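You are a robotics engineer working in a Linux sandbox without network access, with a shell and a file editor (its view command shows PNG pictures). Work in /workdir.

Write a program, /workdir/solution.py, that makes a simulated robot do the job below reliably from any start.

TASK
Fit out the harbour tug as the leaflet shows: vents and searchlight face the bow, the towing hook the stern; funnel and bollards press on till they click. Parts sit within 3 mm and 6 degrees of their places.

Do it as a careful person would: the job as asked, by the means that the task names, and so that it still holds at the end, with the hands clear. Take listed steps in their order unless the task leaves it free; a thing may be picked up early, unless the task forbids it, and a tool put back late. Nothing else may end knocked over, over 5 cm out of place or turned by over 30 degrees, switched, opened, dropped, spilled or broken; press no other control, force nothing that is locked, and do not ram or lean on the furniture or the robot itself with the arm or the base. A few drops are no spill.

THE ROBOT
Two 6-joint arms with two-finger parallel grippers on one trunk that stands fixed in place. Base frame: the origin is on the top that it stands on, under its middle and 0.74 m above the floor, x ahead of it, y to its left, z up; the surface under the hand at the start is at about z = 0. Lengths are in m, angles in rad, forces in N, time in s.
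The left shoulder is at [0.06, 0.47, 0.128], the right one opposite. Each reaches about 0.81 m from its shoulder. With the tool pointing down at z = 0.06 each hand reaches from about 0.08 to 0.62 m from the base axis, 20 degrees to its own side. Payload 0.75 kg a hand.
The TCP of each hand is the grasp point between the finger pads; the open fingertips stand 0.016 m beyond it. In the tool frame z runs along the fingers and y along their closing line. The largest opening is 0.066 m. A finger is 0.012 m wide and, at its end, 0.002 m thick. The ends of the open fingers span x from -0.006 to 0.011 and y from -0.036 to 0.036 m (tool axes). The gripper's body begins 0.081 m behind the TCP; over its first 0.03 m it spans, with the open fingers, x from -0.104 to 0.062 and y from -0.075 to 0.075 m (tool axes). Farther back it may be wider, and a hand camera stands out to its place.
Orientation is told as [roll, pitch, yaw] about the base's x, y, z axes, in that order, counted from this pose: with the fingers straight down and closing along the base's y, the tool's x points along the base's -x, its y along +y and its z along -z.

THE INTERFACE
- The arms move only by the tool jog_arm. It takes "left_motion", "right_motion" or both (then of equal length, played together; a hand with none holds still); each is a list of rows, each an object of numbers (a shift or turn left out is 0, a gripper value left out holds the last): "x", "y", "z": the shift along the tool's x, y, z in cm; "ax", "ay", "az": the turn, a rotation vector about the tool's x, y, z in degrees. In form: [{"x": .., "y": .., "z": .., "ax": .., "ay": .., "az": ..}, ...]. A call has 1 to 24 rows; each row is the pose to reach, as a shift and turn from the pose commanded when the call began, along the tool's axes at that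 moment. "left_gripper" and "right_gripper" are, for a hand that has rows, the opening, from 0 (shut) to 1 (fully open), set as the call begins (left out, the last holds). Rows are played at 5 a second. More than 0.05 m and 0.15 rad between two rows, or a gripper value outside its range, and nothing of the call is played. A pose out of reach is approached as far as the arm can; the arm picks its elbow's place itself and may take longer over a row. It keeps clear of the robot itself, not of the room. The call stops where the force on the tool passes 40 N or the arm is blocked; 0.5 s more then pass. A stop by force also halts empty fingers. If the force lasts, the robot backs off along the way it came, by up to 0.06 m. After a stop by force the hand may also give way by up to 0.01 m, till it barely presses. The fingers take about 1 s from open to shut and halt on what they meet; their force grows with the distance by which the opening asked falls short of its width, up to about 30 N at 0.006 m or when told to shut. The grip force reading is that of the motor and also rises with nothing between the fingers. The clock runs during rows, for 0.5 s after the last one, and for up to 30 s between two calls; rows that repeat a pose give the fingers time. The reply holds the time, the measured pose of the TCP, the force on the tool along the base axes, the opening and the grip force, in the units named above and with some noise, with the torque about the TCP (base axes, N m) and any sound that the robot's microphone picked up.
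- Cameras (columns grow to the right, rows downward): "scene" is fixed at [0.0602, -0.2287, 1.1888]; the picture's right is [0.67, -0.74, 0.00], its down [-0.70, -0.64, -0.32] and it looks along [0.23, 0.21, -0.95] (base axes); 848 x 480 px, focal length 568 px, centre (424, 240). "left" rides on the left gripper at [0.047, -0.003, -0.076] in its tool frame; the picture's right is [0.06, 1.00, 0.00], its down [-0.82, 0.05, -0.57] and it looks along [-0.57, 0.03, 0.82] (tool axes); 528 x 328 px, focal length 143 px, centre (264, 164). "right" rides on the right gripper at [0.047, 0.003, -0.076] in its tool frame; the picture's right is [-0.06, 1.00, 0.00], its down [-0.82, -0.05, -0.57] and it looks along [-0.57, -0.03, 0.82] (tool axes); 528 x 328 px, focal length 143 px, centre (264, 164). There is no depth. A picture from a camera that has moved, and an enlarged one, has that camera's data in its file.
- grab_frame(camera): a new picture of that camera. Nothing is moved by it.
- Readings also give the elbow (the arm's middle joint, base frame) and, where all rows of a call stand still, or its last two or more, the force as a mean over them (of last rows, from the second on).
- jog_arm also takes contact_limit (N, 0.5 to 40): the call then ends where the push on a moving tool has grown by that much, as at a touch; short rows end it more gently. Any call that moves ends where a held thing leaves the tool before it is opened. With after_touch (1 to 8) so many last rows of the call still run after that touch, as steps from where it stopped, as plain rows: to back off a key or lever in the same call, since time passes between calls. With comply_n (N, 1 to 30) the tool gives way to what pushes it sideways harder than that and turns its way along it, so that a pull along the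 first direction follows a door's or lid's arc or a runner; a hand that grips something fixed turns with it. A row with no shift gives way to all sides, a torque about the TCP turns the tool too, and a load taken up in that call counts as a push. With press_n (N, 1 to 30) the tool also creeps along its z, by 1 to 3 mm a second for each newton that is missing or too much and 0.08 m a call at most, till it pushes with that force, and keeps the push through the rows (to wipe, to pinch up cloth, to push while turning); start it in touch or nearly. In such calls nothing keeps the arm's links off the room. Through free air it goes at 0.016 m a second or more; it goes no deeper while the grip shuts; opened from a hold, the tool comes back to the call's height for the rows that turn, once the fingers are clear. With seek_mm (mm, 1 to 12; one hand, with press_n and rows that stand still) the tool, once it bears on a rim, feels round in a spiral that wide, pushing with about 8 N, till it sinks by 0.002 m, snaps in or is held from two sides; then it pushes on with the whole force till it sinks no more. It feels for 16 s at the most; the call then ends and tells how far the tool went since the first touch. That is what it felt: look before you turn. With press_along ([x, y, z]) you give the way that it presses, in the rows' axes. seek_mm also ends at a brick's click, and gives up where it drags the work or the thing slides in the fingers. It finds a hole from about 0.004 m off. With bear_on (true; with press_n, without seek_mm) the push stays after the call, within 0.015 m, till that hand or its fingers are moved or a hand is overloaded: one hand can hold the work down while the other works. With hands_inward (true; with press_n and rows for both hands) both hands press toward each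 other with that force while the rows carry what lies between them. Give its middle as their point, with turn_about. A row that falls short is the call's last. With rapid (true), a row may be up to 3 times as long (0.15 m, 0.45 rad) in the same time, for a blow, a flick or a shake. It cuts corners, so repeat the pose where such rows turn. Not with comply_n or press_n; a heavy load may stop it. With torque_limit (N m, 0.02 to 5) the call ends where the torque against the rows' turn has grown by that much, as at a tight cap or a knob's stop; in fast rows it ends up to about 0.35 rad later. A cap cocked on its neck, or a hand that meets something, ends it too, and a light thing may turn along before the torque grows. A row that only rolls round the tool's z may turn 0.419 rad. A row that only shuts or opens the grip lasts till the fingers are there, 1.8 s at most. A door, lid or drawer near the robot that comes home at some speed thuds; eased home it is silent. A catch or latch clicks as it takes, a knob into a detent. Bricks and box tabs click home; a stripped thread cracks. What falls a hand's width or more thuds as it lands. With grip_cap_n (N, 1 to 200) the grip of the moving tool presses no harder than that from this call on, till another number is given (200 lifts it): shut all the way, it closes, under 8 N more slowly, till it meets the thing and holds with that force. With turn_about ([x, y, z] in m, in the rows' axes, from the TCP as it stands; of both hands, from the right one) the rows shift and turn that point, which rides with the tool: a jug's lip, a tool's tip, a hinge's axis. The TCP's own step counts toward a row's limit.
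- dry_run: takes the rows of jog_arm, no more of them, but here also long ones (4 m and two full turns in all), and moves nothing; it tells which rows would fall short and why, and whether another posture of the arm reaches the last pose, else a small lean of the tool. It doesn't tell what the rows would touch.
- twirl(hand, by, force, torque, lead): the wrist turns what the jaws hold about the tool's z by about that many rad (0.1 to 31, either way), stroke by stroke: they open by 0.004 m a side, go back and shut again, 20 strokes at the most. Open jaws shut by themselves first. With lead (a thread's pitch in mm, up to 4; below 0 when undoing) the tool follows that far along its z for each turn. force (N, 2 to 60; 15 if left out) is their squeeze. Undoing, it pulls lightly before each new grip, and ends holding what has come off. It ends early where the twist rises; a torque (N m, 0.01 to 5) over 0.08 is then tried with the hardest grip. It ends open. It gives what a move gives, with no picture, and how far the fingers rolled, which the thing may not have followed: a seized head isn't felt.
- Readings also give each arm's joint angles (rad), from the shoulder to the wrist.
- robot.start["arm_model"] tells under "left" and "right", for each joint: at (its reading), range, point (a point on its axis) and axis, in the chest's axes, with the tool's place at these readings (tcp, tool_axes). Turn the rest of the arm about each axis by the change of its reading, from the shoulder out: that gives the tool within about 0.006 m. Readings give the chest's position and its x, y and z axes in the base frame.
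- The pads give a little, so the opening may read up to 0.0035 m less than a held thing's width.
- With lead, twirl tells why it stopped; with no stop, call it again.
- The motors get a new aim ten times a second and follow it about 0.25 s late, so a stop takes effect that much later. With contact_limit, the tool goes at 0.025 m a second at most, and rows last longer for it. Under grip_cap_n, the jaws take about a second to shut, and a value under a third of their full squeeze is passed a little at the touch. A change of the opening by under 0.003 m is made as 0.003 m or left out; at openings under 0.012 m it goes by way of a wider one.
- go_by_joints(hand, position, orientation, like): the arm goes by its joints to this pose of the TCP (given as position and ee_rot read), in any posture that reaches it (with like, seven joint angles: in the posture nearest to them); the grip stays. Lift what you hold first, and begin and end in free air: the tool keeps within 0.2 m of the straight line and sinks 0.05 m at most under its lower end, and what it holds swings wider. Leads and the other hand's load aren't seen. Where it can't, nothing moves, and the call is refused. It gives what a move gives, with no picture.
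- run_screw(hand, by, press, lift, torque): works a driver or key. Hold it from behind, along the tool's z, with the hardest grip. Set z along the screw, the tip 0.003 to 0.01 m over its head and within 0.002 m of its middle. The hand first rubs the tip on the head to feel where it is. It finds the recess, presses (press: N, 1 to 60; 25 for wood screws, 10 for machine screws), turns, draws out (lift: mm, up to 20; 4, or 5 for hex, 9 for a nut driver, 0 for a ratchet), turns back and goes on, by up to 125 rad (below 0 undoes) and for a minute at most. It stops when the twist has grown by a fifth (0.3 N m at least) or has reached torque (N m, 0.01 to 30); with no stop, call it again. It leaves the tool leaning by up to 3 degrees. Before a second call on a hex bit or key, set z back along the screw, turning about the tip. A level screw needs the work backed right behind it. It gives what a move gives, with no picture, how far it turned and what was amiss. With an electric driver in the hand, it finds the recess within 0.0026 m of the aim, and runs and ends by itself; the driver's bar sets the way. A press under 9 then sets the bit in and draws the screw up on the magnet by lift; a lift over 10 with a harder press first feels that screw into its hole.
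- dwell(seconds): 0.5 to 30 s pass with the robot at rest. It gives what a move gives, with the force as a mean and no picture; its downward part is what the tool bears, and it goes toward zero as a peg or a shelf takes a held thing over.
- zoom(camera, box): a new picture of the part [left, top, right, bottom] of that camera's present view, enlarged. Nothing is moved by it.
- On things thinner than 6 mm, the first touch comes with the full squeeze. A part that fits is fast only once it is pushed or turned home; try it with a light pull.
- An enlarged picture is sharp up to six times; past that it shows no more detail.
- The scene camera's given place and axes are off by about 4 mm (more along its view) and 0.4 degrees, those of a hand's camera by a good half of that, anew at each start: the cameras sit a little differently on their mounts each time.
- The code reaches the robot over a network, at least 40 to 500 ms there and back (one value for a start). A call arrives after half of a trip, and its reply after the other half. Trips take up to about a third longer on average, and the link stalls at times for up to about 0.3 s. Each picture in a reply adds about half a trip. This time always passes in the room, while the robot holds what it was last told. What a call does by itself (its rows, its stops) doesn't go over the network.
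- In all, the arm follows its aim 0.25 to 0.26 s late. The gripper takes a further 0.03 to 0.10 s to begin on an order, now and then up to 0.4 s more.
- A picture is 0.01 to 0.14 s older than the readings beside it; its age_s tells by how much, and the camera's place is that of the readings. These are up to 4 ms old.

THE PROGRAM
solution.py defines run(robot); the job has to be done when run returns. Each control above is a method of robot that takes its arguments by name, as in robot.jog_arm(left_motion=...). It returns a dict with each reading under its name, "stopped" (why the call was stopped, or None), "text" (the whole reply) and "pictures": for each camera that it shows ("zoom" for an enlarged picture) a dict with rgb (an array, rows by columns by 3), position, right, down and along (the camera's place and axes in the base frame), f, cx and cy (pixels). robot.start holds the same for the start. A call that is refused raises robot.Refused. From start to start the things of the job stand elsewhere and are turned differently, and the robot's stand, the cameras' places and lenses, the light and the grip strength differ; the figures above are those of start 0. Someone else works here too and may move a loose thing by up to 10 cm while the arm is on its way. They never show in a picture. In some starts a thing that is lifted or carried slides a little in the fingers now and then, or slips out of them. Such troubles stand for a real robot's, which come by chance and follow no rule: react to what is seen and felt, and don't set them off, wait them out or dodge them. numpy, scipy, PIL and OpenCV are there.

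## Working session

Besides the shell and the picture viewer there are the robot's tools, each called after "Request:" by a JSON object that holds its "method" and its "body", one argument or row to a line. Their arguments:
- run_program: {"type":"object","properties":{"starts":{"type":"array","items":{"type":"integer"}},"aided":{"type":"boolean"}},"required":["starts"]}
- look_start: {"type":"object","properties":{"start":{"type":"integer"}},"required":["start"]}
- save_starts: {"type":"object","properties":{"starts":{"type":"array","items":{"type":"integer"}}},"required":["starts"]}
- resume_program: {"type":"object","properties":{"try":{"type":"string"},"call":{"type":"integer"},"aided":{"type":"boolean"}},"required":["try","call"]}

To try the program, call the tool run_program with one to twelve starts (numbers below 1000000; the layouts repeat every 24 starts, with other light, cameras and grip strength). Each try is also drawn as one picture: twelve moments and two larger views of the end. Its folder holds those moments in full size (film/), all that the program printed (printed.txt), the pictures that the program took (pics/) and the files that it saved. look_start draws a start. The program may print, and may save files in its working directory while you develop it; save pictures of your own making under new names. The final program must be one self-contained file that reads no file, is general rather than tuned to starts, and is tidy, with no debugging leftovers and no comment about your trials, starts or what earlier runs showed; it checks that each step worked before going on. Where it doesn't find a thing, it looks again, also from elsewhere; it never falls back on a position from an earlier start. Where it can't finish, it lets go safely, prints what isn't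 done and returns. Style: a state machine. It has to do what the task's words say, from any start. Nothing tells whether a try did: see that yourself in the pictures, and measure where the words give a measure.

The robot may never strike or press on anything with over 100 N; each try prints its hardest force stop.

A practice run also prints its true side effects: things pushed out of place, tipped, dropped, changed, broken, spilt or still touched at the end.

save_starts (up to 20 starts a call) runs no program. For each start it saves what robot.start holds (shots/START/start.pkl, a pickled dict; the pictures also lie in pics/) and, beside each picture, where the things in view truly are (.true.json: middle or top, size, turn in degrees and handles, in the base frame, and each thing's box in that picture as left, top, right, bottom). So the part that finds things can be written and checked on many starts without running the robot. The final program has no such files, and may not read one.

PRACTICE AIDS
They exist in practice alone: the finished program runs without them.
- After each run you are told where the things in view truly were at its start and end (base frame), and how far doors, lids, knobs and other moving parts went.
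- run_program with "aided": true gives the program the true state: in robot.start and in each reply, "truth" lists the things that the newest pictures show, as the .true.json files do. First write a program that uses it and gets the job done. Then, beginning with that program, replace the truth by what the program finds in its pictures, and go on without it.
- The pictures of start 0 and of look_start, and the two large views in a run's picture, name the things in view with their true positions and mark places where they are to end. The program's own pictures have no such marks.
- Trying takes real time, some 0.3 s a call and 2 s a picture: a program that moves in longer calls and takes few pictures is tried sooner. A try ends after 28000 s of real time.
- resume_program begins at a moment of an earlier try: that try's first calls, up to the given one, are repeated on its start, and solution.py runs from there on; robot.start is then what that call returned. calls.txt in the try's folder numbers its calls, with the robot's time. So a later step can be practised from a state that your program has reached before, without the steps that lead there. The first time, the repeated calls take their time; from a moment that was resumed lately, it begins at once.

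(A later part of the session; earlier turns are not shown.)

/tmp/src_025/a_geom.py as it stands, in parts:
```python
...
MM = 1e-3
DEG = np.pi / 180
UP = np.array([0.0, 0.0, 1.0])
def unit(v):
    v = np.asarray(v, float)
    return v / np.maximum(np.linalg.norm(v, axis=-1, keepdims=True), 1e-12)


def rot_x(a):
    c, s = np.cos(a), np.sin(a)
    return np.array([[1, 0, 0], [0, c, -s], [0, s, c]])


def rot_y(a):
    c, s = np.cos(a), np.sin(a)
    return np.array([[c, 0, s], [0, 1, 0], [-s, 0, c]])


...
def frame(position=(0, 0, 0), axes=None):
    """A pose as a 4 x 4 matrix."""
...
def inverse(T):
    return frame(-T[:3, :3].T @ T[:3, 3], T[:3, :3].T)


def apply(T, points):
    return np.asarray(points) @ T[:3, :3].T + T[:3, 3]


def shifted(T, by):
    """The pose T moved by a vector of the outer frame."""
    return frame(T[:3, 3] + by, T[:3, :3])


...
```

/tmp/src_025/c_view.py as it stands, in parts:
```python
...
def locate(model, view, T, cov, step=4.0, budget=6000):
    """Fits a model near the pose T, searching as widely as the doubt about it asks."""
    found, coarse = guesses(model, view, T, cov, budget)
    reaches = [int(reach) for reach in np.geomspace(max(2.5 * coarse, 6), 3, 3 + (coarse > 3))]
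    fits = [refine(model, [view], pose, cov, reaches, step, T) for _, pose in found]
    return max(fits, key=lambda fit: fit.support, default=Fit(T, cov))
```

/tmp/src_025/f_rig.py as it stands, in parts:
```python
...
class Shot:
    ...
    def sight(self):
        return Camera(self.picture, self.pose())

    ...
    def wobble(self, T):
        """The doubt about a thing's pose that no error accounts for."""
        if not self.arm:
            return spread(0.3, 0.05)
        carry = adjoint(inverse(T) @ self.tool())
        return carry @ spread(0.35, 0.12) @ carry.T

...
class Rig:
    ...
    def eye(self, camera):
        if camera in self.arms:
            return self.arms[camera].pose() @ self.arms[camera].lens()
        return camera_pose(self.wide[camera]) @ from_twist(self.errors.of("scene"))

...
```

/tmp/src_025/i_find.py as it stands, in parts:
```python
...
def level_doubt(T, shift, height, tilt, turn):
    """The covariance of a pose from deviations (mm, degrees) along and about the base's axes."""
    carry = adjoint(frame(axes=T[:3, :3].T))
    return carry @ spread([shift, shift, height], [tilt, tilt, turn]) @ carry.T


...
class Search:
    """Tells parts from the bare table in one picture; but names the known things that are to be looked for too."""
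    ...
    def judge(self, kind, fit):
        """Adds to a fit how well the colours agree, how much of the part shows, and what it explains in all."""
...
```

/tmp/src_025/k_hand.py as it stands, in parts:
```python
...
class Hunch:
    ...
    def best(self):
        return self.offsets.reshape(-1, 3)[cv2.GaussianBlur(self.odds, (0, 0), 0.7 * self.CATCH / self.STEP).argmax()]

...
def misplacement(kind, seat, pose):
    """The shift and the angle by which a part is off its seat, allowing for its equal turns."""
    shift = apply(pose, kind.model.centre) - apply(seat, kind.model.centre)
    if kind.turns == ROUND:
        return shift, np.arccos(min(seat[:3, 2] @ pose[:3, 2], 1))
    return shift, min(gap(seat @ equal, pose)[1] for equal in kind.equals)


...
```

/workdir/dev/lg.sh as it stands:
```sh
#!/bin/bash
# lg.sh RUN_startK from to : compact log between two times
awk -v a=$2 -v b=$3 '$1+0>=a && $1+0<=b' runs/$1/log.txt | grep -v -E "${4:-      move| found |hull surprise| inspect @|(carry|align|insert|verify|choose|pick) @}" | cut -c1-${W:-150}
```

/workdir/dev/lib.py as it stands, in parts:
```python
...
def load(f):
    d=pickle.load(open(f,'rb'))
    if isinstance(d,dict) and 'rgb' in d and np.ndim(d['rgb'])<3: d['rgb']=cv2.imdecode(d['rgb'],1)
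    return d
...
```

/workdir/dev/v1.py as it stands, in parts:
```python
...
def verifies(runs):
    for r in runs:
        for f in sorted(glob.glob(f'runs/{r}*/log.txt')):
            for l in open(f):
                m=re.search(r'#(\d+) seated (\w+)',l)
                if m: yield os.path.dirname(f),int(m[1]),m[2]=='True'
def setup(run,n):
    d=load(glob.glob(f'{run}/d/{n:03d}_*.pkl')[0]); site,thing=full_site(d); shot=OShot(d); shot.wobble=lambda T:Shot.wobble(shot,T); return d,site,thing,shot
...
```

```bash
cd /workdir && cat > dev/v3.py <<'EOF'
# offline: study_seated on true and falsified seats
from v1 import *
import collections
out=[]
for i,(run,n,ok) in enumerate(verifies(['025'])):
    if (i%3 and ok) or run.endswith('34') and n in(208,210,212): continue
    d,site,thing,shot=setup(run,n); search,kind=Search(site,shot,[thing]),thing.kind; S=d['seat']; box=kind.model.box
    ex=frame([0,box[:,1].max(),0]); ey=frame([box[:,0].max(),0,0]); ax=min(4*MM/np.ptp(box[:,1]),.2); ay=min(4*MM/np.ptp(box[:,0]),.2)
    for name,D in (('true',np.eye(4)),('up3.5',frame([0,0,3.5*MM])),('rollrim',ex@frame(axes=rot_x(-ax))@inverse(ex)),('pitchrim',ey@frame(axes=rot_y(ay))@inverse(ey))):
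        seat=S@inverse(D); R=[]
        for rise, doubt in ((0.0, (0.5, 0.3, 0.5, 2.0)), (0.4 * kind.entry, (1.5, 0.4 * kind.entry / MM, 4.0, 4.0))):
            pose = shifted(seat, rise * UP)
            fit = search.judge(kind, locate(kind.model, search.view, pose, level_doubt(pose, *doubt) + shot.wobble(pose), 3.0, 2500))
            c=kind.model.centre*[1,1,min(1,.02/kind.model.centre[2])]; shift=apply(fit.pose,c)-apply(seat,c); turn=misplacement(kind,seat,fit.pose)[1]; sight=unit(apply(seat,c)-shot.pose()[:3,3])
            R.append((fit.support,fit.traced,np.linalg.norm(np.cross(shift,sight))*1e3,shift@sight*1e3,turn/DEG))
        out.append((run[14:],n,kind.name,name,np.arccos(-sight[2])/DEG,R))
pickle.dump(out,open('/tmp/v3.pkl','wb'))
EOF
time python3 dev/v3.py; cat > /tmp/v4.py <<'EOF'
import pickle,numpy as np,collections
out=pickle.load(open('/tmp/v3.pkl','rb'))
def verdict(R,good,margin,acr=1.7,al=4.2,tu=5):
    a,b=R; best=b if b[0]>a[0]+(margin if a[0]>good else .04) and b[1]>a[1] else a
    return best[0]>.5 and best[2]<acr and abs(best[3])<al and best[4]<tu
for args in ((.6,.04),(.6,.13),(.6,.13,1.7,3.0),(.6,.13,1.5,2.8),(.55,.1,1.9,3.0)):
    print(args,end=': ')
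    for name in ('true','up3.5','rollrim','pitchrim'):
        for lo,hi in((0,25),(25,90)):
            v=[verdict(o[5],*args) for o in out if o[3]==name and lo<=o[4]<hi]; print(name,lo,f'{np.mean(v):.2f}({len(v)})',end=' ')
    print()
for name in ('up3.5','rollrim','pitchrim'):
    print(name,collections.Counter(o[2] for o in out if o[3]==name and o[4]>25 and verdict(o[5],.6,.13)))
print('false alarms',[(o[0],o[1],o[2],np.round(o[5],1).tolist()) for o in out if o[3]=='true' and not verdict(o[5],.6,.13)])
EOF
python3 /tmp/v4.py
```

```text
(0.6, 0.04): true 0 0.98(84) true 25 0.95(111) up3.5 0 0.76(87) up3.5 25 0.23(108) rollrim 0 0.15(86) rollrim 25 0.14(109) pitchrim 0 0.15(84) pitchrim 25 0.14(111) 
(0.6, 0.13): true 0 0.98(84) true 25 0.98(111) up3.5 0 0.79(87) up3.5 25 0.19(108) rollrim 0 0.12(86) rollrim 25 0.11(109) pitchrim 0 0.14(84) pitchrim 25 0.14(111) 
(0.6, 0.13, 1.7, 3.0): true 0 0.98(84) true 25 0.96(111) up3.5 0 0.68(87) up3.5 25 0.16(108) rollrim 0 0.12(86) rollrim 25 0.11(109) pitchrim 0 0.14(84) pitchrim 25 0.12(111) 
(0.6, 0.13, 1.5, 2.8): true 0 0.98(84) true 25 0.95(111) up3.5 0 0.60(87) up3.5 25 0.09(108) rollrim 0 0.06(86) rollrim 25 0.11(109) pitchrim 0 0.14(84) pitchrim 25 0.12(111) 
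(0.55, 0.1, 1.9, 3.0): true 0 0.99(84) true 25 0.95(111) up3.5 0 0.76(87) up3.5 25 0.30(108) rollrim 0 0.17(86) rollrim 25 0.17(109) pitchrim 0 0.21(84) pitchrim 25 0.16(111) 
up3.5 Counter({'mast': 7, 'radio receiver': 3, 'lifeboat': 3, 'bollard': 2, 'cowl vent': 2, 'drive motor': 1, 'towing post': 1, 'ballast weight': 1, 'anchor winch': 1})
rollrim Counter({'wheelhouse roof': 5, 'deckhouse': 4, 'wheelhouse': 2, 'engine casing': 1})
pitchrim Counter({'lifeboat': 6, 'deckhouse': 5, 'engine casing': 3, 'wheelhouse roof': 1})
false alarms [('24', 127, 'deckhouse', [[0.9, 400.6, 2.1, -0.9, 0.5], [0.9, 402.7, 2.2, -1.2, 0.6]]), ('26', 83, 'ballast weight', [[0.9, 55.6, 1.7, 1.2, 0.3], [0.9, 57.1, 0.4, 1.5, 0.3]]), ('29', 319, 'towing post', [[0.6, 29.0, 2.0, -0.6, 1.5], [0.7, 42.1, 2.0, -1.6, 2.1]]), ('31', 258, 'wheelhouse roof', [[0.8, 121.1, 1.9, 0.0, 0.3], [0.8, 121.8, 1.9, -0.0, 0.5]])]
real	0m55.734s
user	1m37.248s
sys	0m0.570s
```

```bash
cd /workdir && for a in "31 530 575" "31 682 740" "32 385 420" "32 1128 1175" "33 128 175" "24 255 285"; do set -- $a; echo "== $1"; W=140 dev/lg.sh 025_start$1 $2 $3 'hull surprise|confirm|ground|move \[|bear|TEXT|HEAR|STOP|click|seated|(carry|align|insert|verify|choose|pick|inspect|search_deck|plan_move|press|set_down|look_about|shove|recover|find_dropped) @'; done
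```

```text
== 31
 541.0    grasp True bollard w 13.5 of 12.0
 542.9 EVENT TROUBLE pick bollard stopped in row 2 (right hand): the held thing left the tool; the commanded pose is now the measured one
 544.5 EVENT find_dropped bollard
 550.9 EVENT look_about bollard
 550.9    #147 found bollard [ 315. -279.    7.] up0.0 sh1.00 True
 550.9 approach @418 bollard right w12 [45d o14 c3.1 sk0|45d o10 c3.0] seat [ 315. -279.    7.]
 563.1    grasp True bollard w 13.2 of 12.0
 571.2    #150 grip sup0.71 n172 tint0.60 sh0.92 s47 [ 1.  -0.1 -0.5  1.1  0.4  1.2] w 13.2
 574.7    #152 grip sup0.81 n143 tint0.61 sh0.95 s48 [ 0.3 -0.  -0.3  0.2  0.9  0.4] w 13.2
 574.7    TRY bollard True 1 [ 0.   0.1  0.8  0.7 -0.9  0.3] rise 1.0 lean 45
== 31
 696.7 EVENT    grasp False lifeboat w 20.8 of 25.3
 699.5 EVENT look_about lifeboat
 699.5    #178 found lifeboat [405. 188.  13.] up1.0 sh1.00 True
 699.5 approach @533 lifeboat left w25 [0d o14 c0.0 sk0|0d o14 c0.0] seat [405. 188.  13.]
 716.4    grasp True lifeboat w 21.1 of 25.3
 724.2    #180 grip sup0.90 n223 tint0.27 sh0.96 s106 [-0.  -0.   0.1  0.6  0.6 -0.1] w 21.1
 729.5    #182 grip sup0.89 n223 tint0.15 sh0.96 s80 [ -1.4  -0.  -15.1   0.7  -1.   -0.2] w 17.8
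 730.6    TRY lifeboat False 1 [ 5.6 -3.   8.2 -1.7 -3.9 -0.4] rise 9.9 lean 3
 730.6    #183 grip sup0.90 n200 tint0.15 sh0.96 s81 [-0.1  0.  -0.  -0.1 -0.1 -0. ] w 17.8
 736.3    #184 grip sup0.83 n200 tint0.50 sh0.96 s106 [-0.1  0.  -0.   0.  -0.2 -0. ] w 17.8
== 32
 391.5    grasp True engine casing w 57.2 of 58.0
 394.7 EVENT TROUBLE carry engine casing stopped in row 5 (left hand): the held thing left the tool; the commanded pose is now the measured 
 396.3 EVENT find_dropped engine casing
 402.5 EVENT look_about engine casing
 402.5    #124 found engine casing [390. 375.  23.] up1.0 sh1.00 True
 402.5 approach @357 engine casing left w58 [0d o8 c0.0 sk0|0d o8 c0.0] seat [390. 375.  23.]
 415.4    grasp True engine casing w 57.2 of 58.0
 419.9    #131 grip sup0.67 n377 tint0.71 sh1.00 s337 [ 1.1  0.  -0.2 -0.  -0.5  0.1] w 57.2
== 32
1137.0    grasp True funnel w 30.4 of 32.0
1140.3 EVENT TROUBLE carry funnel stopped in row 7 (left hand): the held thing left the tool; the commanded pose is now the measured one
1142.0 EVENT find_dropped funnel
1148.2 EVENT look_about funnel
1148.2    #264 found funnel [218. 168.  16.] up-0.0 sh1.00 True
1148.2 approach @910 funnel left w32 [33d o14 c1.7 sk0|60d o14 c2.8] seat [218. 168.  16.]
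1164.5    grasp True funnel w 30.4 of 32.0
1170.8    #267 grip sup0.81 n427 tint0.64 sh1.00 s311 [ 1.4  0.1 -0.8 -0.7  0.   0.3] w 30.4
1170.8    #268 hull not fitted
== 33
 137.7    grasp True drive motor w 19.6 of 21.0
 141.9 EVENT TROUBLE carry drive motor stopped in row 5 (left hand): the held thing left the tool; the commanded pose is now the measured on
 143.7 EVENT find_dropped drive motor
 150.3 EVENT look_about drive motor
 150.3    #72 found drive motor [378. 228.  11.] up-0.0 sh0.24 False
 161.1    #79 found drive motor [376. 228.   9.] up-0.0 sh1.00 False
 168.3    #85 found drive motor [377. 227.  10.] up-0.0 sh1.00 False
== 24
 260.6    #91 grip sup0.83 n128 tint0.42 sh1.00 s48 [ 0.3 -0.  -0.4 -0.1  0.5 -0.1] w 18.0
 260.6    TRY battery pack True 2 [-0.5 -1.  -1.4  0.3  0.  -0.2] rise -1.3 lean 17
 265.5 approach @180 radio receiver right w22 [8d o14 c0.3 sk0|8d o14 c0.1] seat [202.  95.  11.]
 268.8 EVENT look_about radio receiver
 268.8    #96 found radio receiver [238. 186.  11.] up1.0 sh0.98 True
 268.8 approach @185 radio receiver left w22 [8d o14 c0.3 sk0|7d o14 c0.5] seat [238. 186.  11.]
```

```bash
cd /workdir; wc -l src/*.py
```

```text
   114 src/a_geom.py
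   192 src/b_shape.py
   214 src/c_view.py
   218 src/d_things.py
   133 src/d_with_kit.py
   237 src/e_arm.py
   128 src/f_rig.py
   285 src/g_site.py
    72 src/h_moves.py
   343 src/i_find.py
   438 src/j_plan.py
   191 src/k_hand.py
   410 src/l_job.py
  2975 total
```

```bash
cd /workdir; cat src/e_arm.py src/f_rig.py
```

```text
# ---------------------------------------------------------------- the arms

SIDES = ("left", "right")
DOWNWARD = np.diag([-1.0, 1.0, -1.0])
UPPER_ARM, FOREARM, HAND = np.array([0.0595, 0.0, 0.3]), 0.3, 0.2
FULL_OPENING = 0.066
JOINT_STIFFNESS = np.array([40.0, 140.0, 180.0, 45.0, 50.0, 8.0])
# By how much a joint's aim must lead it: constant, per N m of weight, and the same two for its friction.
USUAL_LEAD = 1e-3 * np.array([[0, 0, 2.0, 0], [0, -2.5, 4.5, 1.25], [0, -2.1, 3.0, 1.0],
                              [0, -5.0, 3.3, 1.0], [0, -5.0, 4.5, 1.0], [0, 0, 2.5, 0]])
# How far the motors' aim strays from the one given, and the share of that which lasts from one move to the next.
STRAY, STRAY_KEPT = 1.2 * MM, 0.9


class Trouble(Exception):
    """A step did not go as it should."""


class Chain:
    """The kinematics of one arm; angles and poses may come in stacks."""

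    def __init__(self, model, chest):
        self.sense = np.sign(model["axis"][0][2])
        self.base = frame(np.add(chest, model["point"][1]))
        self.limits = np.delete(model["range"], 2, 0) + [0.1, -0.1]

    def links(self, q):
        """Places and axes of the six joints, and the tool's pose."""
        q = np.asarray(q, float)
        at, R = np.broadcast_to(self.base[:3, 3], q.shape[:-1] + (3,)), self.base[:3, :3]
        places, axes = [], []
        steps = (0 * UP, UPPER_ARM, FOREARM * UP, 0 * UP, 0 * UP, HAND * UP)
        for j, (axis, step) in enumerate(zip((2, 1, 1, 2, 1, 2), steps)):
            sense = self.sense if axis == 2 else 1
            R = R @ spin(axis, sense * q[..., j])
            places.append(at)
            axes.append(sense * R[..., axis])
            at = at + R @ step
        return np.stack(places, -2), np.stack(axes, -2), frames(at, R)

    def pose(self, q):
        return self.links(q)[2]

    @staticmethod
    def bends(out, up):
        """The shoulder's and the elbow's angles that put the wrist that far out from the shoulder and above it."""
        length, crook = np.linalg.norm(UPPER_ARM), np.arctan2(UPPER_ARM[0], UPPER_ARM[2])
        bend = np.arccos(np.clip((out ** 2 + up ** 2 - length ** 2 - FOREARM ** 2) / (2 * length * FOREARM), -1, 1))
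        lift = np.arctan2(out, up) - crook - np.arctan2(FOREARM * np.sin(bend), length + FOREARM * np.cos(bend))
        return lift, bend + crook

    def raised(self, q, height, drawn_in):
        """A posture like q with the tool that high, and the wrist drawn by a share toward mid reach.

        Without a share, the arm swings up from its shoulder."""
        places, _, tool = self.links(q)
        if not drawn_in and tool[2, 3] >= height:
            return q
        postures, rise = np.tile(q, (33, 1)), np.linspace(0, 0.32, 33)
        if drawn_in is None:
            postures[:, 1] -= 2 * rise
        else:
            wrist = places[3] - places[0]
            out, up = np.hypot(*wrist[:2]), wrist[2] + rise
            out = np.minimum(out + drawn_in * (0.3 - out), np.sqrt(np.maximum(0.585 ** 2 - up ** 2, 0.04)))
            postures[:, 1], postures[:, 2] = self.bends(out, up)
            postures[:, 4] = np.clip(q[4] - np.cos(q[3]) * (postures - q)[:, 1:3].sum(1), 0.3, max(q[4], 1.6))
        heights = self.pose(postures)[:, 2, 3]
        return postures[np.argmax(heights >= min(height, heights.max()))]

    def solve(self, T):
        """Joint angles for tool poses, and how far they stay from every limit (below 0: out of reach)."""
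        T = inverse(self.base) @ T
        wrist = T[..., :3, 3] - HAND * T[..., :3, 2]
        swing, out = np.arctan2(wrist[..., 1], wrist[..., 0]), np.hypot(wrist[..., 0], wrist[..., 1])
        lift, elbow = self.bends(out, wrist[..., 2])
        M = np.swapaxes(spin(2, swing) @ spin(1, lift + elbow), -1, -2) @ T[..., :3, :3]
        q = np.stack([self.sense * swing, lift, elbow, self.sense * np.arctan2(M[..., 1, 2], M[..., 0, 2]),
                      np.arccos(np.clip(M[..., 2, 2], -1, 1)),
                      self.sense * np.arctan2(M[..., 2, 1], -M[..., 2, 0])], -1)
        slack = np.minimum(q - self.limits[:, 0], self.limits[:, 1] - q).min(-1)
        others = (elbow - 0.5, q[..., 4] - 0.25, 2.0 - np.abs(q[..., 3]), 2.3 - np.abs(swing), 3 * (out - 0.12))
        return q, np.min([slack, *others], 0)

    def jacobian(self, q):
        """The tool's speed and spin in the base frame for each joint."""
        places, axes, T = self.links(q)
        return np.swapaxes(np.concatenate([np.cross(axes, T[..., None, :3, 3] - places), axes], -1), -1, -2)

    def weight(self, q):
        """Roughly the torque that the arm's own weight puts on each joint."""
        places, axes, T = self.links(q)
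        masses = ((1, 0.8, places[..., 1:3, :].mean(-2)), (2, 0.75, places[..., 2:4, :].mean(-2)),
                  (5, 0.9, T[..., :3, 3] - 0.11 * T[..., :3, 2] - 0.01 * T[..., :3, 0]))
        return sum((np.arange(6) <= last) * (np.cross(centre[..., None, :] - places, -9.81 * mass * UP) * axes).sum(-1)
                   for last, mass, centre in masses)


class Arm:
    """Moves one arm along true joint angles, allowing for its offsets, its sag and its friction."""

    def __init__(self, rig, side):
        self.rig, self.side = rig, side
        start = rig.robot.start
        self.motors, self.chain = (Chain(start["arm_model"][side], start["chest position"]) for _ in range(2))
        self.mount = inverse(self.told_pose()) @ camera_pose(start["pictures"][side])
        self.aim = self.told_pose()
        doubt = np.tile([1.0, 0.6, 1.0, 0.3], (6, 1))
        doubt[3:, 1] = 3.0
        self.habits = np.r_[USUAL_LEAD.ravel(), np.zeros(3)]
        self.habits_cov = np.diag(np.r_[1e-3 * doubt.ravel(), [STRAY] * 3] ** 2)
        self.load, self.adrift, self.shunned = None, True, []

    def told_pose(self):
        reading = self.rig.reading
        axes = Rotation.from_euler("xyz", reading[self.side + "_ee_rot"]).as_matrix() @ DOWNWARD
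        return frame(reading[self.side + "_position"], axes)

    def told_joints(self):
        return self.motors.solve(self.told_pose())[0]

    def joints(self):
        q = self.told_joints()
        return q + self.rig.errors.of_joints(self, q)

    def pose(self):
        return self.chain.pose(self.joints())

    def lens(self):
        """The camera's pose in the tool frame."""
        return self.mount @ from_twist(self.rig.errors.of_mount(self))

    def opening(self):
        return self.rig.reading[self.side + "_grip_width"]

    def pushes_down(self):
        return self.rig.reading[self.side + "_force"][2]

    def lead_terms(self, q, sense):
        weight = self.chain.weight(q)
        return np.stack([np.ones_like(weight), weight, sense, sense * np.abs(weight)], -1)

    def forget_stray(self, kept):
        scale = np.r_[np.ones(24), [kept] * 3]
        self.habits = scale * self.habits
        self.habits_cov = np.outer(scale, scale) * self.habits_cov + np.diag(1 - scale ** 2) * STRAY ** 2

    def learn_habits(self, sense, stuck):
        """Learns how the joints trail their aims, from those that turned or stuck as a move through free air ended."""
        q = self.told_joints()
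        terms, lead = self.lead_terms(q, sense), self.motors.solve(self.aim)[0] - q
        yields = np.linalg.inv(self.motors.jacobian(q))[:, :3]
        for j in np.nonzero(sense)[0]:
            row = np.r_[np.outer(np.eye(6)[j], terms[j]).ravel(), -yields[j]]
            pull = self.habits_cov @ row
            doubt, miss = row @ pull + 0.0025 ** 2, lead[j] - row @ self.habits
            if miss ** 2 < 14 * doubt and (not stuck[j] or miss * sense[j] > 0):
                self.habits = self.habits + pull * miss / doubt
                self.habits_cov = self.habits_cov - np.outer(pull, pull) / doubt

    def take_up(self):
        """Gives the arm a known aim, a little above where it stands."""
        self.aim, self.adrift = shifted(self.told_pose(), 0.02 * UP), False
        self.rig.call("go_by_joints", hand=self.side, position=self.aim[:3, 3].tolist(),
                      orientation=Rotation.from_matrix(self.aim[:3, :3] @ DOWNWARD).as_euler("xyz").tolist(),
                      like=self.rig.reading[self.side + "_joint angles"])

    def play(self, aims, opening=None, **options):
        """Sends poses to the motors as rows; tells why the arm was stopped, if it was."""
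        if opening is not None:
            options[self.side + "_gripper"] = float(np.clip(opening / FULL_OPENING, 0, 1))
        while len(aims):
            rows, last = [], self.aim
            for aim in aims[:24]:
                twist = to_twist(inverse(self.aim) @ aim)
                if rows and np.linalg.norm(twist[3:]) > 2.6:
                    break
                rows.append(dict(zip(("x", "y", "z", "ax", "ay", "az"), np.r_[twist[:3] * 100, twist[3:] / DEG].tolist())))
                last = aim
            reading = self.rig.call("jog_arm", **{self.side + "_motion": rows}, **options)
            self.aim, aims = last, aims[len(rows):]
            if reading["stopped"] or "out of reach" in reading["text"]:
                for arm in self.rig.arms.values():
                    arm.aim, arm.adrift = arm.told_pose(), True
                return reading["stopped"] or "the arm fell short"
        return None

    def follow(self, path, pace=0.04, push=None, opening=None, rest=0, **options):
        """Goes along true joint angles at pace m a row; push is a force to bear on something with at the end."""
        if self.adrift:
            raise Trouble("the arm was stopped")
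        here, path = self.told_joints(), np.atleast_2d(path)
        path = np.r_[[here], path - self.rig.errors.of_joints(self, path)]
        sense = np.clip(np.diff(path, axis=0) / 0.0015, -1, 1)
        for k in range(1, len(sense)):
            sense[k] = np.where(np.abs(sense[k]) < 1, np.clip(sense[k - 1] + 2 * sense[k], -1, 1), sense[k])
        self.forget_stray(STRAY_KEPT ** (1 + len(sense) / 6))
        aims = path[1:] + (self.lead_terms(path[1:], sense) * self.habits[:24].reshape(6, 4)).sum(-1)
        if push is not None:
            aims[-1] += self.chain.jacobian(path[-1])[:3].T @ push / JOINT_STIFFNESS
        aims = np.r_[[self.motors.solve(shifted(self.aim, self.habits[24:]))[0]], aims]
        fine = np.concatenate([np.linspace(a, b, int(np.abs(b - a).max() / 0.02) + 2)[1:] for a, b in zip(aims, aims[1:])])
        fine = np.r_[aims[:1], fine]
        poses = self.motors.pose(fine)
        turn = Rotation.from_matrix(np.swapaxes(poses[:-1, :3, :3], 1, 2) @ poses[1:, :3, :3]).magnitude()
        shift = np.linalg.norm(np.diff(poses[:, :3, 3], axis=0), axis=1)
        length = np.r_[0, np.cumsum(np.maximum(shift / pace, turn / min(0.14, 8 * pace)) + 1e-9)]
        marks = np.linspace(0, length[-1], int(np.ceil(length[-1])) + 1)[1:]
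        rows = self.motors.pose(np.array([np.interp(marks, length, joint) for joint in fine.T]).T)
        rows[:, :3, 3] -= self.habits[24:]
        stopped = self.play(list(rows) + [rows[-1]] * rest, opening, **options)
        if not self.adrift and push is None and not options:
            turned, least = (self.told_joints() - here, 0.0015) if len(path) < 6 else (path[-1] - path[-4], 0.015)
            stuck = (np.abs(turned) <= least) & (np.abs(path[-1] - here) > 0.002) & (len(path) < 6)
            self.learn_habits(np.where(stuck, np.sign(path[-1] - here), np.sign(turned) * (np.abs(turned) > least)), stuck)
        return stopped

    def straight(self, start, end):
        """Joint angles along a straight line between two tool poses, or None where it leaves the reach."""
        shift, turn = gap(start, end)
        shares = np.linspace(0, 1, int(max(shift / 0.012, turn / 0.08)) + 2)[1:]
        path, slack = self.chain.solve(np.array([blend(start, end, share) for share in shares]))
        jumps = np.abs(np.diff(np.r_[[self.chain.solve(start)[0]], path], axis=0)).max()
        return path if slack.min() > -0.03 and jumps < 0.6 else None

    def slide(self, target, pace=0.02, **options):
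        """Takes the tool straight to a pose."""
        path = self.straight(self.pose(), target)
        if path is None:
            raise Trouble("the way leaves the arm's reach")
        return self.follow(path, pace, **options)

    def set_fingers(self, opening, force=200):
        for _ in range(3):
            if not self.play([self.aim] * (3 + int(abs(opening - self.opening()) / 0.012)), opening, grip_cap_n=force):
                break

# ---------------------------------------------------------------- the robot and what it gets wrong

SAGGING = [1, 2, 4]


class Errors:
    """A running estimate of the joints' offsets and sag, the cameras' mounts and the hull's place."""

    BLOCKS = {"left": slice(0, 21), "right": slice(21, 42), "scene": slice(42, 48), "hull": slice(48, 54)}

    def __init__(self, arms):
        self.arms = arms
        joints = [0.02, 0.012, 0.015, 0.04, 0.025, 0.045]
        arm = np.r_[joints, 0.001, 0.002, 0.004, 3 * MM, 3 * MM, 2 * MM, 0.003, 0.003, 0.001, [2.3 * MM] * 3, [0.2 * DEG] * 3]
        scene = np.r_[4 * MM, 4 * MM, 8 * MM, [0.45 * DEG] * 3]
        hull = np.r_[30 * MM, 30 * MM, 0.3 * MM, 0.03 * DEG, 0.03 * DEG, 4 * DEG]
        self.values, self.cov = np.zeros(54), np.diag(np.r_[arm, arm, scene, hull] ** 2)

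    def of(self, name):
        return self.values[self.BLOCKS[name]]

    def of_joints(self, arm, q):
        values = self.of(arm.side)
        return values[:6] + arm.chain.weight(q) * (values[6:9] @ np.eye(6)[SAGGING])

    def of_mount(self, arm):
        return self.of(arm.side)[15:]

    def learn(self, reach, doubt, twist, left):
        """Takes in a fit: reach tells how the errors move the fitted pose, doubt and left its covariances."""
        gain = self.cov @ reach.T @ np.linalg.inv(doubt)
        self.values = self.values + gain @ twist
        self.cov = self.cov - gain @ (doubt - left) @ gain.T
        for side, arm in self.arms.items():
            arm.chain.base = arm.motors.base @ from_twist(self.of(side)[9:15])


class Shot:
    """A picture, with what the arm read when it was taken."""

    def __init__(self, rig, camera, picture):
        self.rig, self.camera, self.picture, self.view = rig, camera, picture, View(picture)
        self.number = rig.shots = rig.shots + 1
        self.arm = rig.arms.get(camera)
        self.postures = {arm: (arm.joints(), arm.opening()) for arm in rig.arms.values() if arm is not self.arm}
        if self.arm:
            self.told, self.opening = self.arm.told_joints(), self.arm.opening()

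    def tool(self):
        return self.arm.chain.pose(self.told + self.rig.errors.of_joints(self.arm, self.told))

    def pose(self):
        if self.arm:
            return self.tool() @ self.arm.lens()
        return self.view.told @ from_twist(self.rig.errors.of("scene"))

    def sight(self):
        return Camera(self.picture, self.pose())

    def reach(self, T):
        """How the errors move a thing at the pose T, as this picture shows it, in the thing's own frame."""
        reach = np.zeros((6, len(self.rig.errors.values)))
        block = reach[:, Errors.BLOCKS[self.camera]]
        block[:, -6:] = -adjoint(inverse(T) @ self.pose())
        if self.arm:
            joints = -adjoint(inverse(T) @ frame(self.tool()[:3, 3])) @ self.arm.chain.jacobian(self.told)
            block[:, :6], block[:, 6:9] = joints, (joints * self.arm.chain.weight(self.told))[:, SAGGING]
            block[:, 9:15] = -adjoint(inverse(T) @ self.arm.chain.base)
        return reach

    def wobble(self, T):
        """The doubt about a thing's pose that no error accounts for."""
        if not self.arm:
            return spread(0.3, 0.05)
        carry = adjoint(inverse(T) @ self.tool())
        return carry @ spread(0.35, 0.12) @ carry.T

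    def doubt(self, T):
        reach = self.reach(T)
        return reach @ self.rig.errors.cov @ reach.T + self.wobble(T)


class Rig:
    """The robot with its latest readings; the listener is told whether each sound was one of snapping on or popping off."""

    def __init__(self, robot, listener):
        self.robot, self.listener, self.reading, self.shots = robot, listener, dict(robot.start), 0
        self.arms = {side: Arm(self, side) for side in SIDES}
        self.errors = Errors(self.arms)
        self.wide = {name: {key: value for key, value in picture.items() if key != "rgb"}
                     for name, picture in robot.start["pictures"].items()}
        self.shapes = {name: np.array(np.shape(picture["rgb"])[1::-1]) for name, picture in robot.start["pictures"].items()}

    def call(self, control, **arguments):
        try:
            reply = getattr(self.robot, control)(**arguments)
        except self.robot.Refused as refusal:
            raise Trouble(f"{control} was refused: {refusal}") from refusal
        if "pictures" not in reply or not reply["pictures"]:
            self.reading.update(reply)
        for sound in re.findall("snap|click|pop", " ".join(re.findall("^heard.*", reply["text"], re.MULTILINE))):
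            self.listener(sound != "pop")
        return reply

    def eye(self, camera):
        if camera in self.arms:
            return self.arms[camera].pose() @ self.arms[camera].lens()
        return camera_pose(self.wide[camera]) @ from_twist(self.errors.of("scene"))

    def shoot(self, camera, points=None, border=0.0, most=6.0):
        """Takes a picture, enlarged to show the points with a border (m) round them."""
        shape, lens = self.shapes[camera], self.wide[camera]
        if points is not None:
            local = apply(inverse(self.eye(camera)), points)
            scale = lens["f"] / np.maximum(local[:, 2:], 0.02)
            at = local[:, :2] * scale + [lens["cx"], lens["cy"]]
            low, high = np.clip((at - border * scale).min(0), 0, shape), np.clip((at + border * scale).max(0), 0, shape)
            share = max(((high - low) / shape).max(), 1 / most)
            if share < 0.95:
                return self.zoom(camera, (low + high) / 2, share)
        return Shot(self, camera, self.call("grab_frame", camera=camera)["pictures"][camera])

    def zoom(self, camera, middle, share):
        shape = self.shapes[camera]
        corner = np.clip(middle - share * shape / 2, 0, (1 - share) * shape)
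        box = np.r_[corner, np.minimum(corner + share * shape, shape)]
        return Shot(self, camera, self.call("zoom", camera=camera, box=box.tolist())["pictures"]["zoom"])
```

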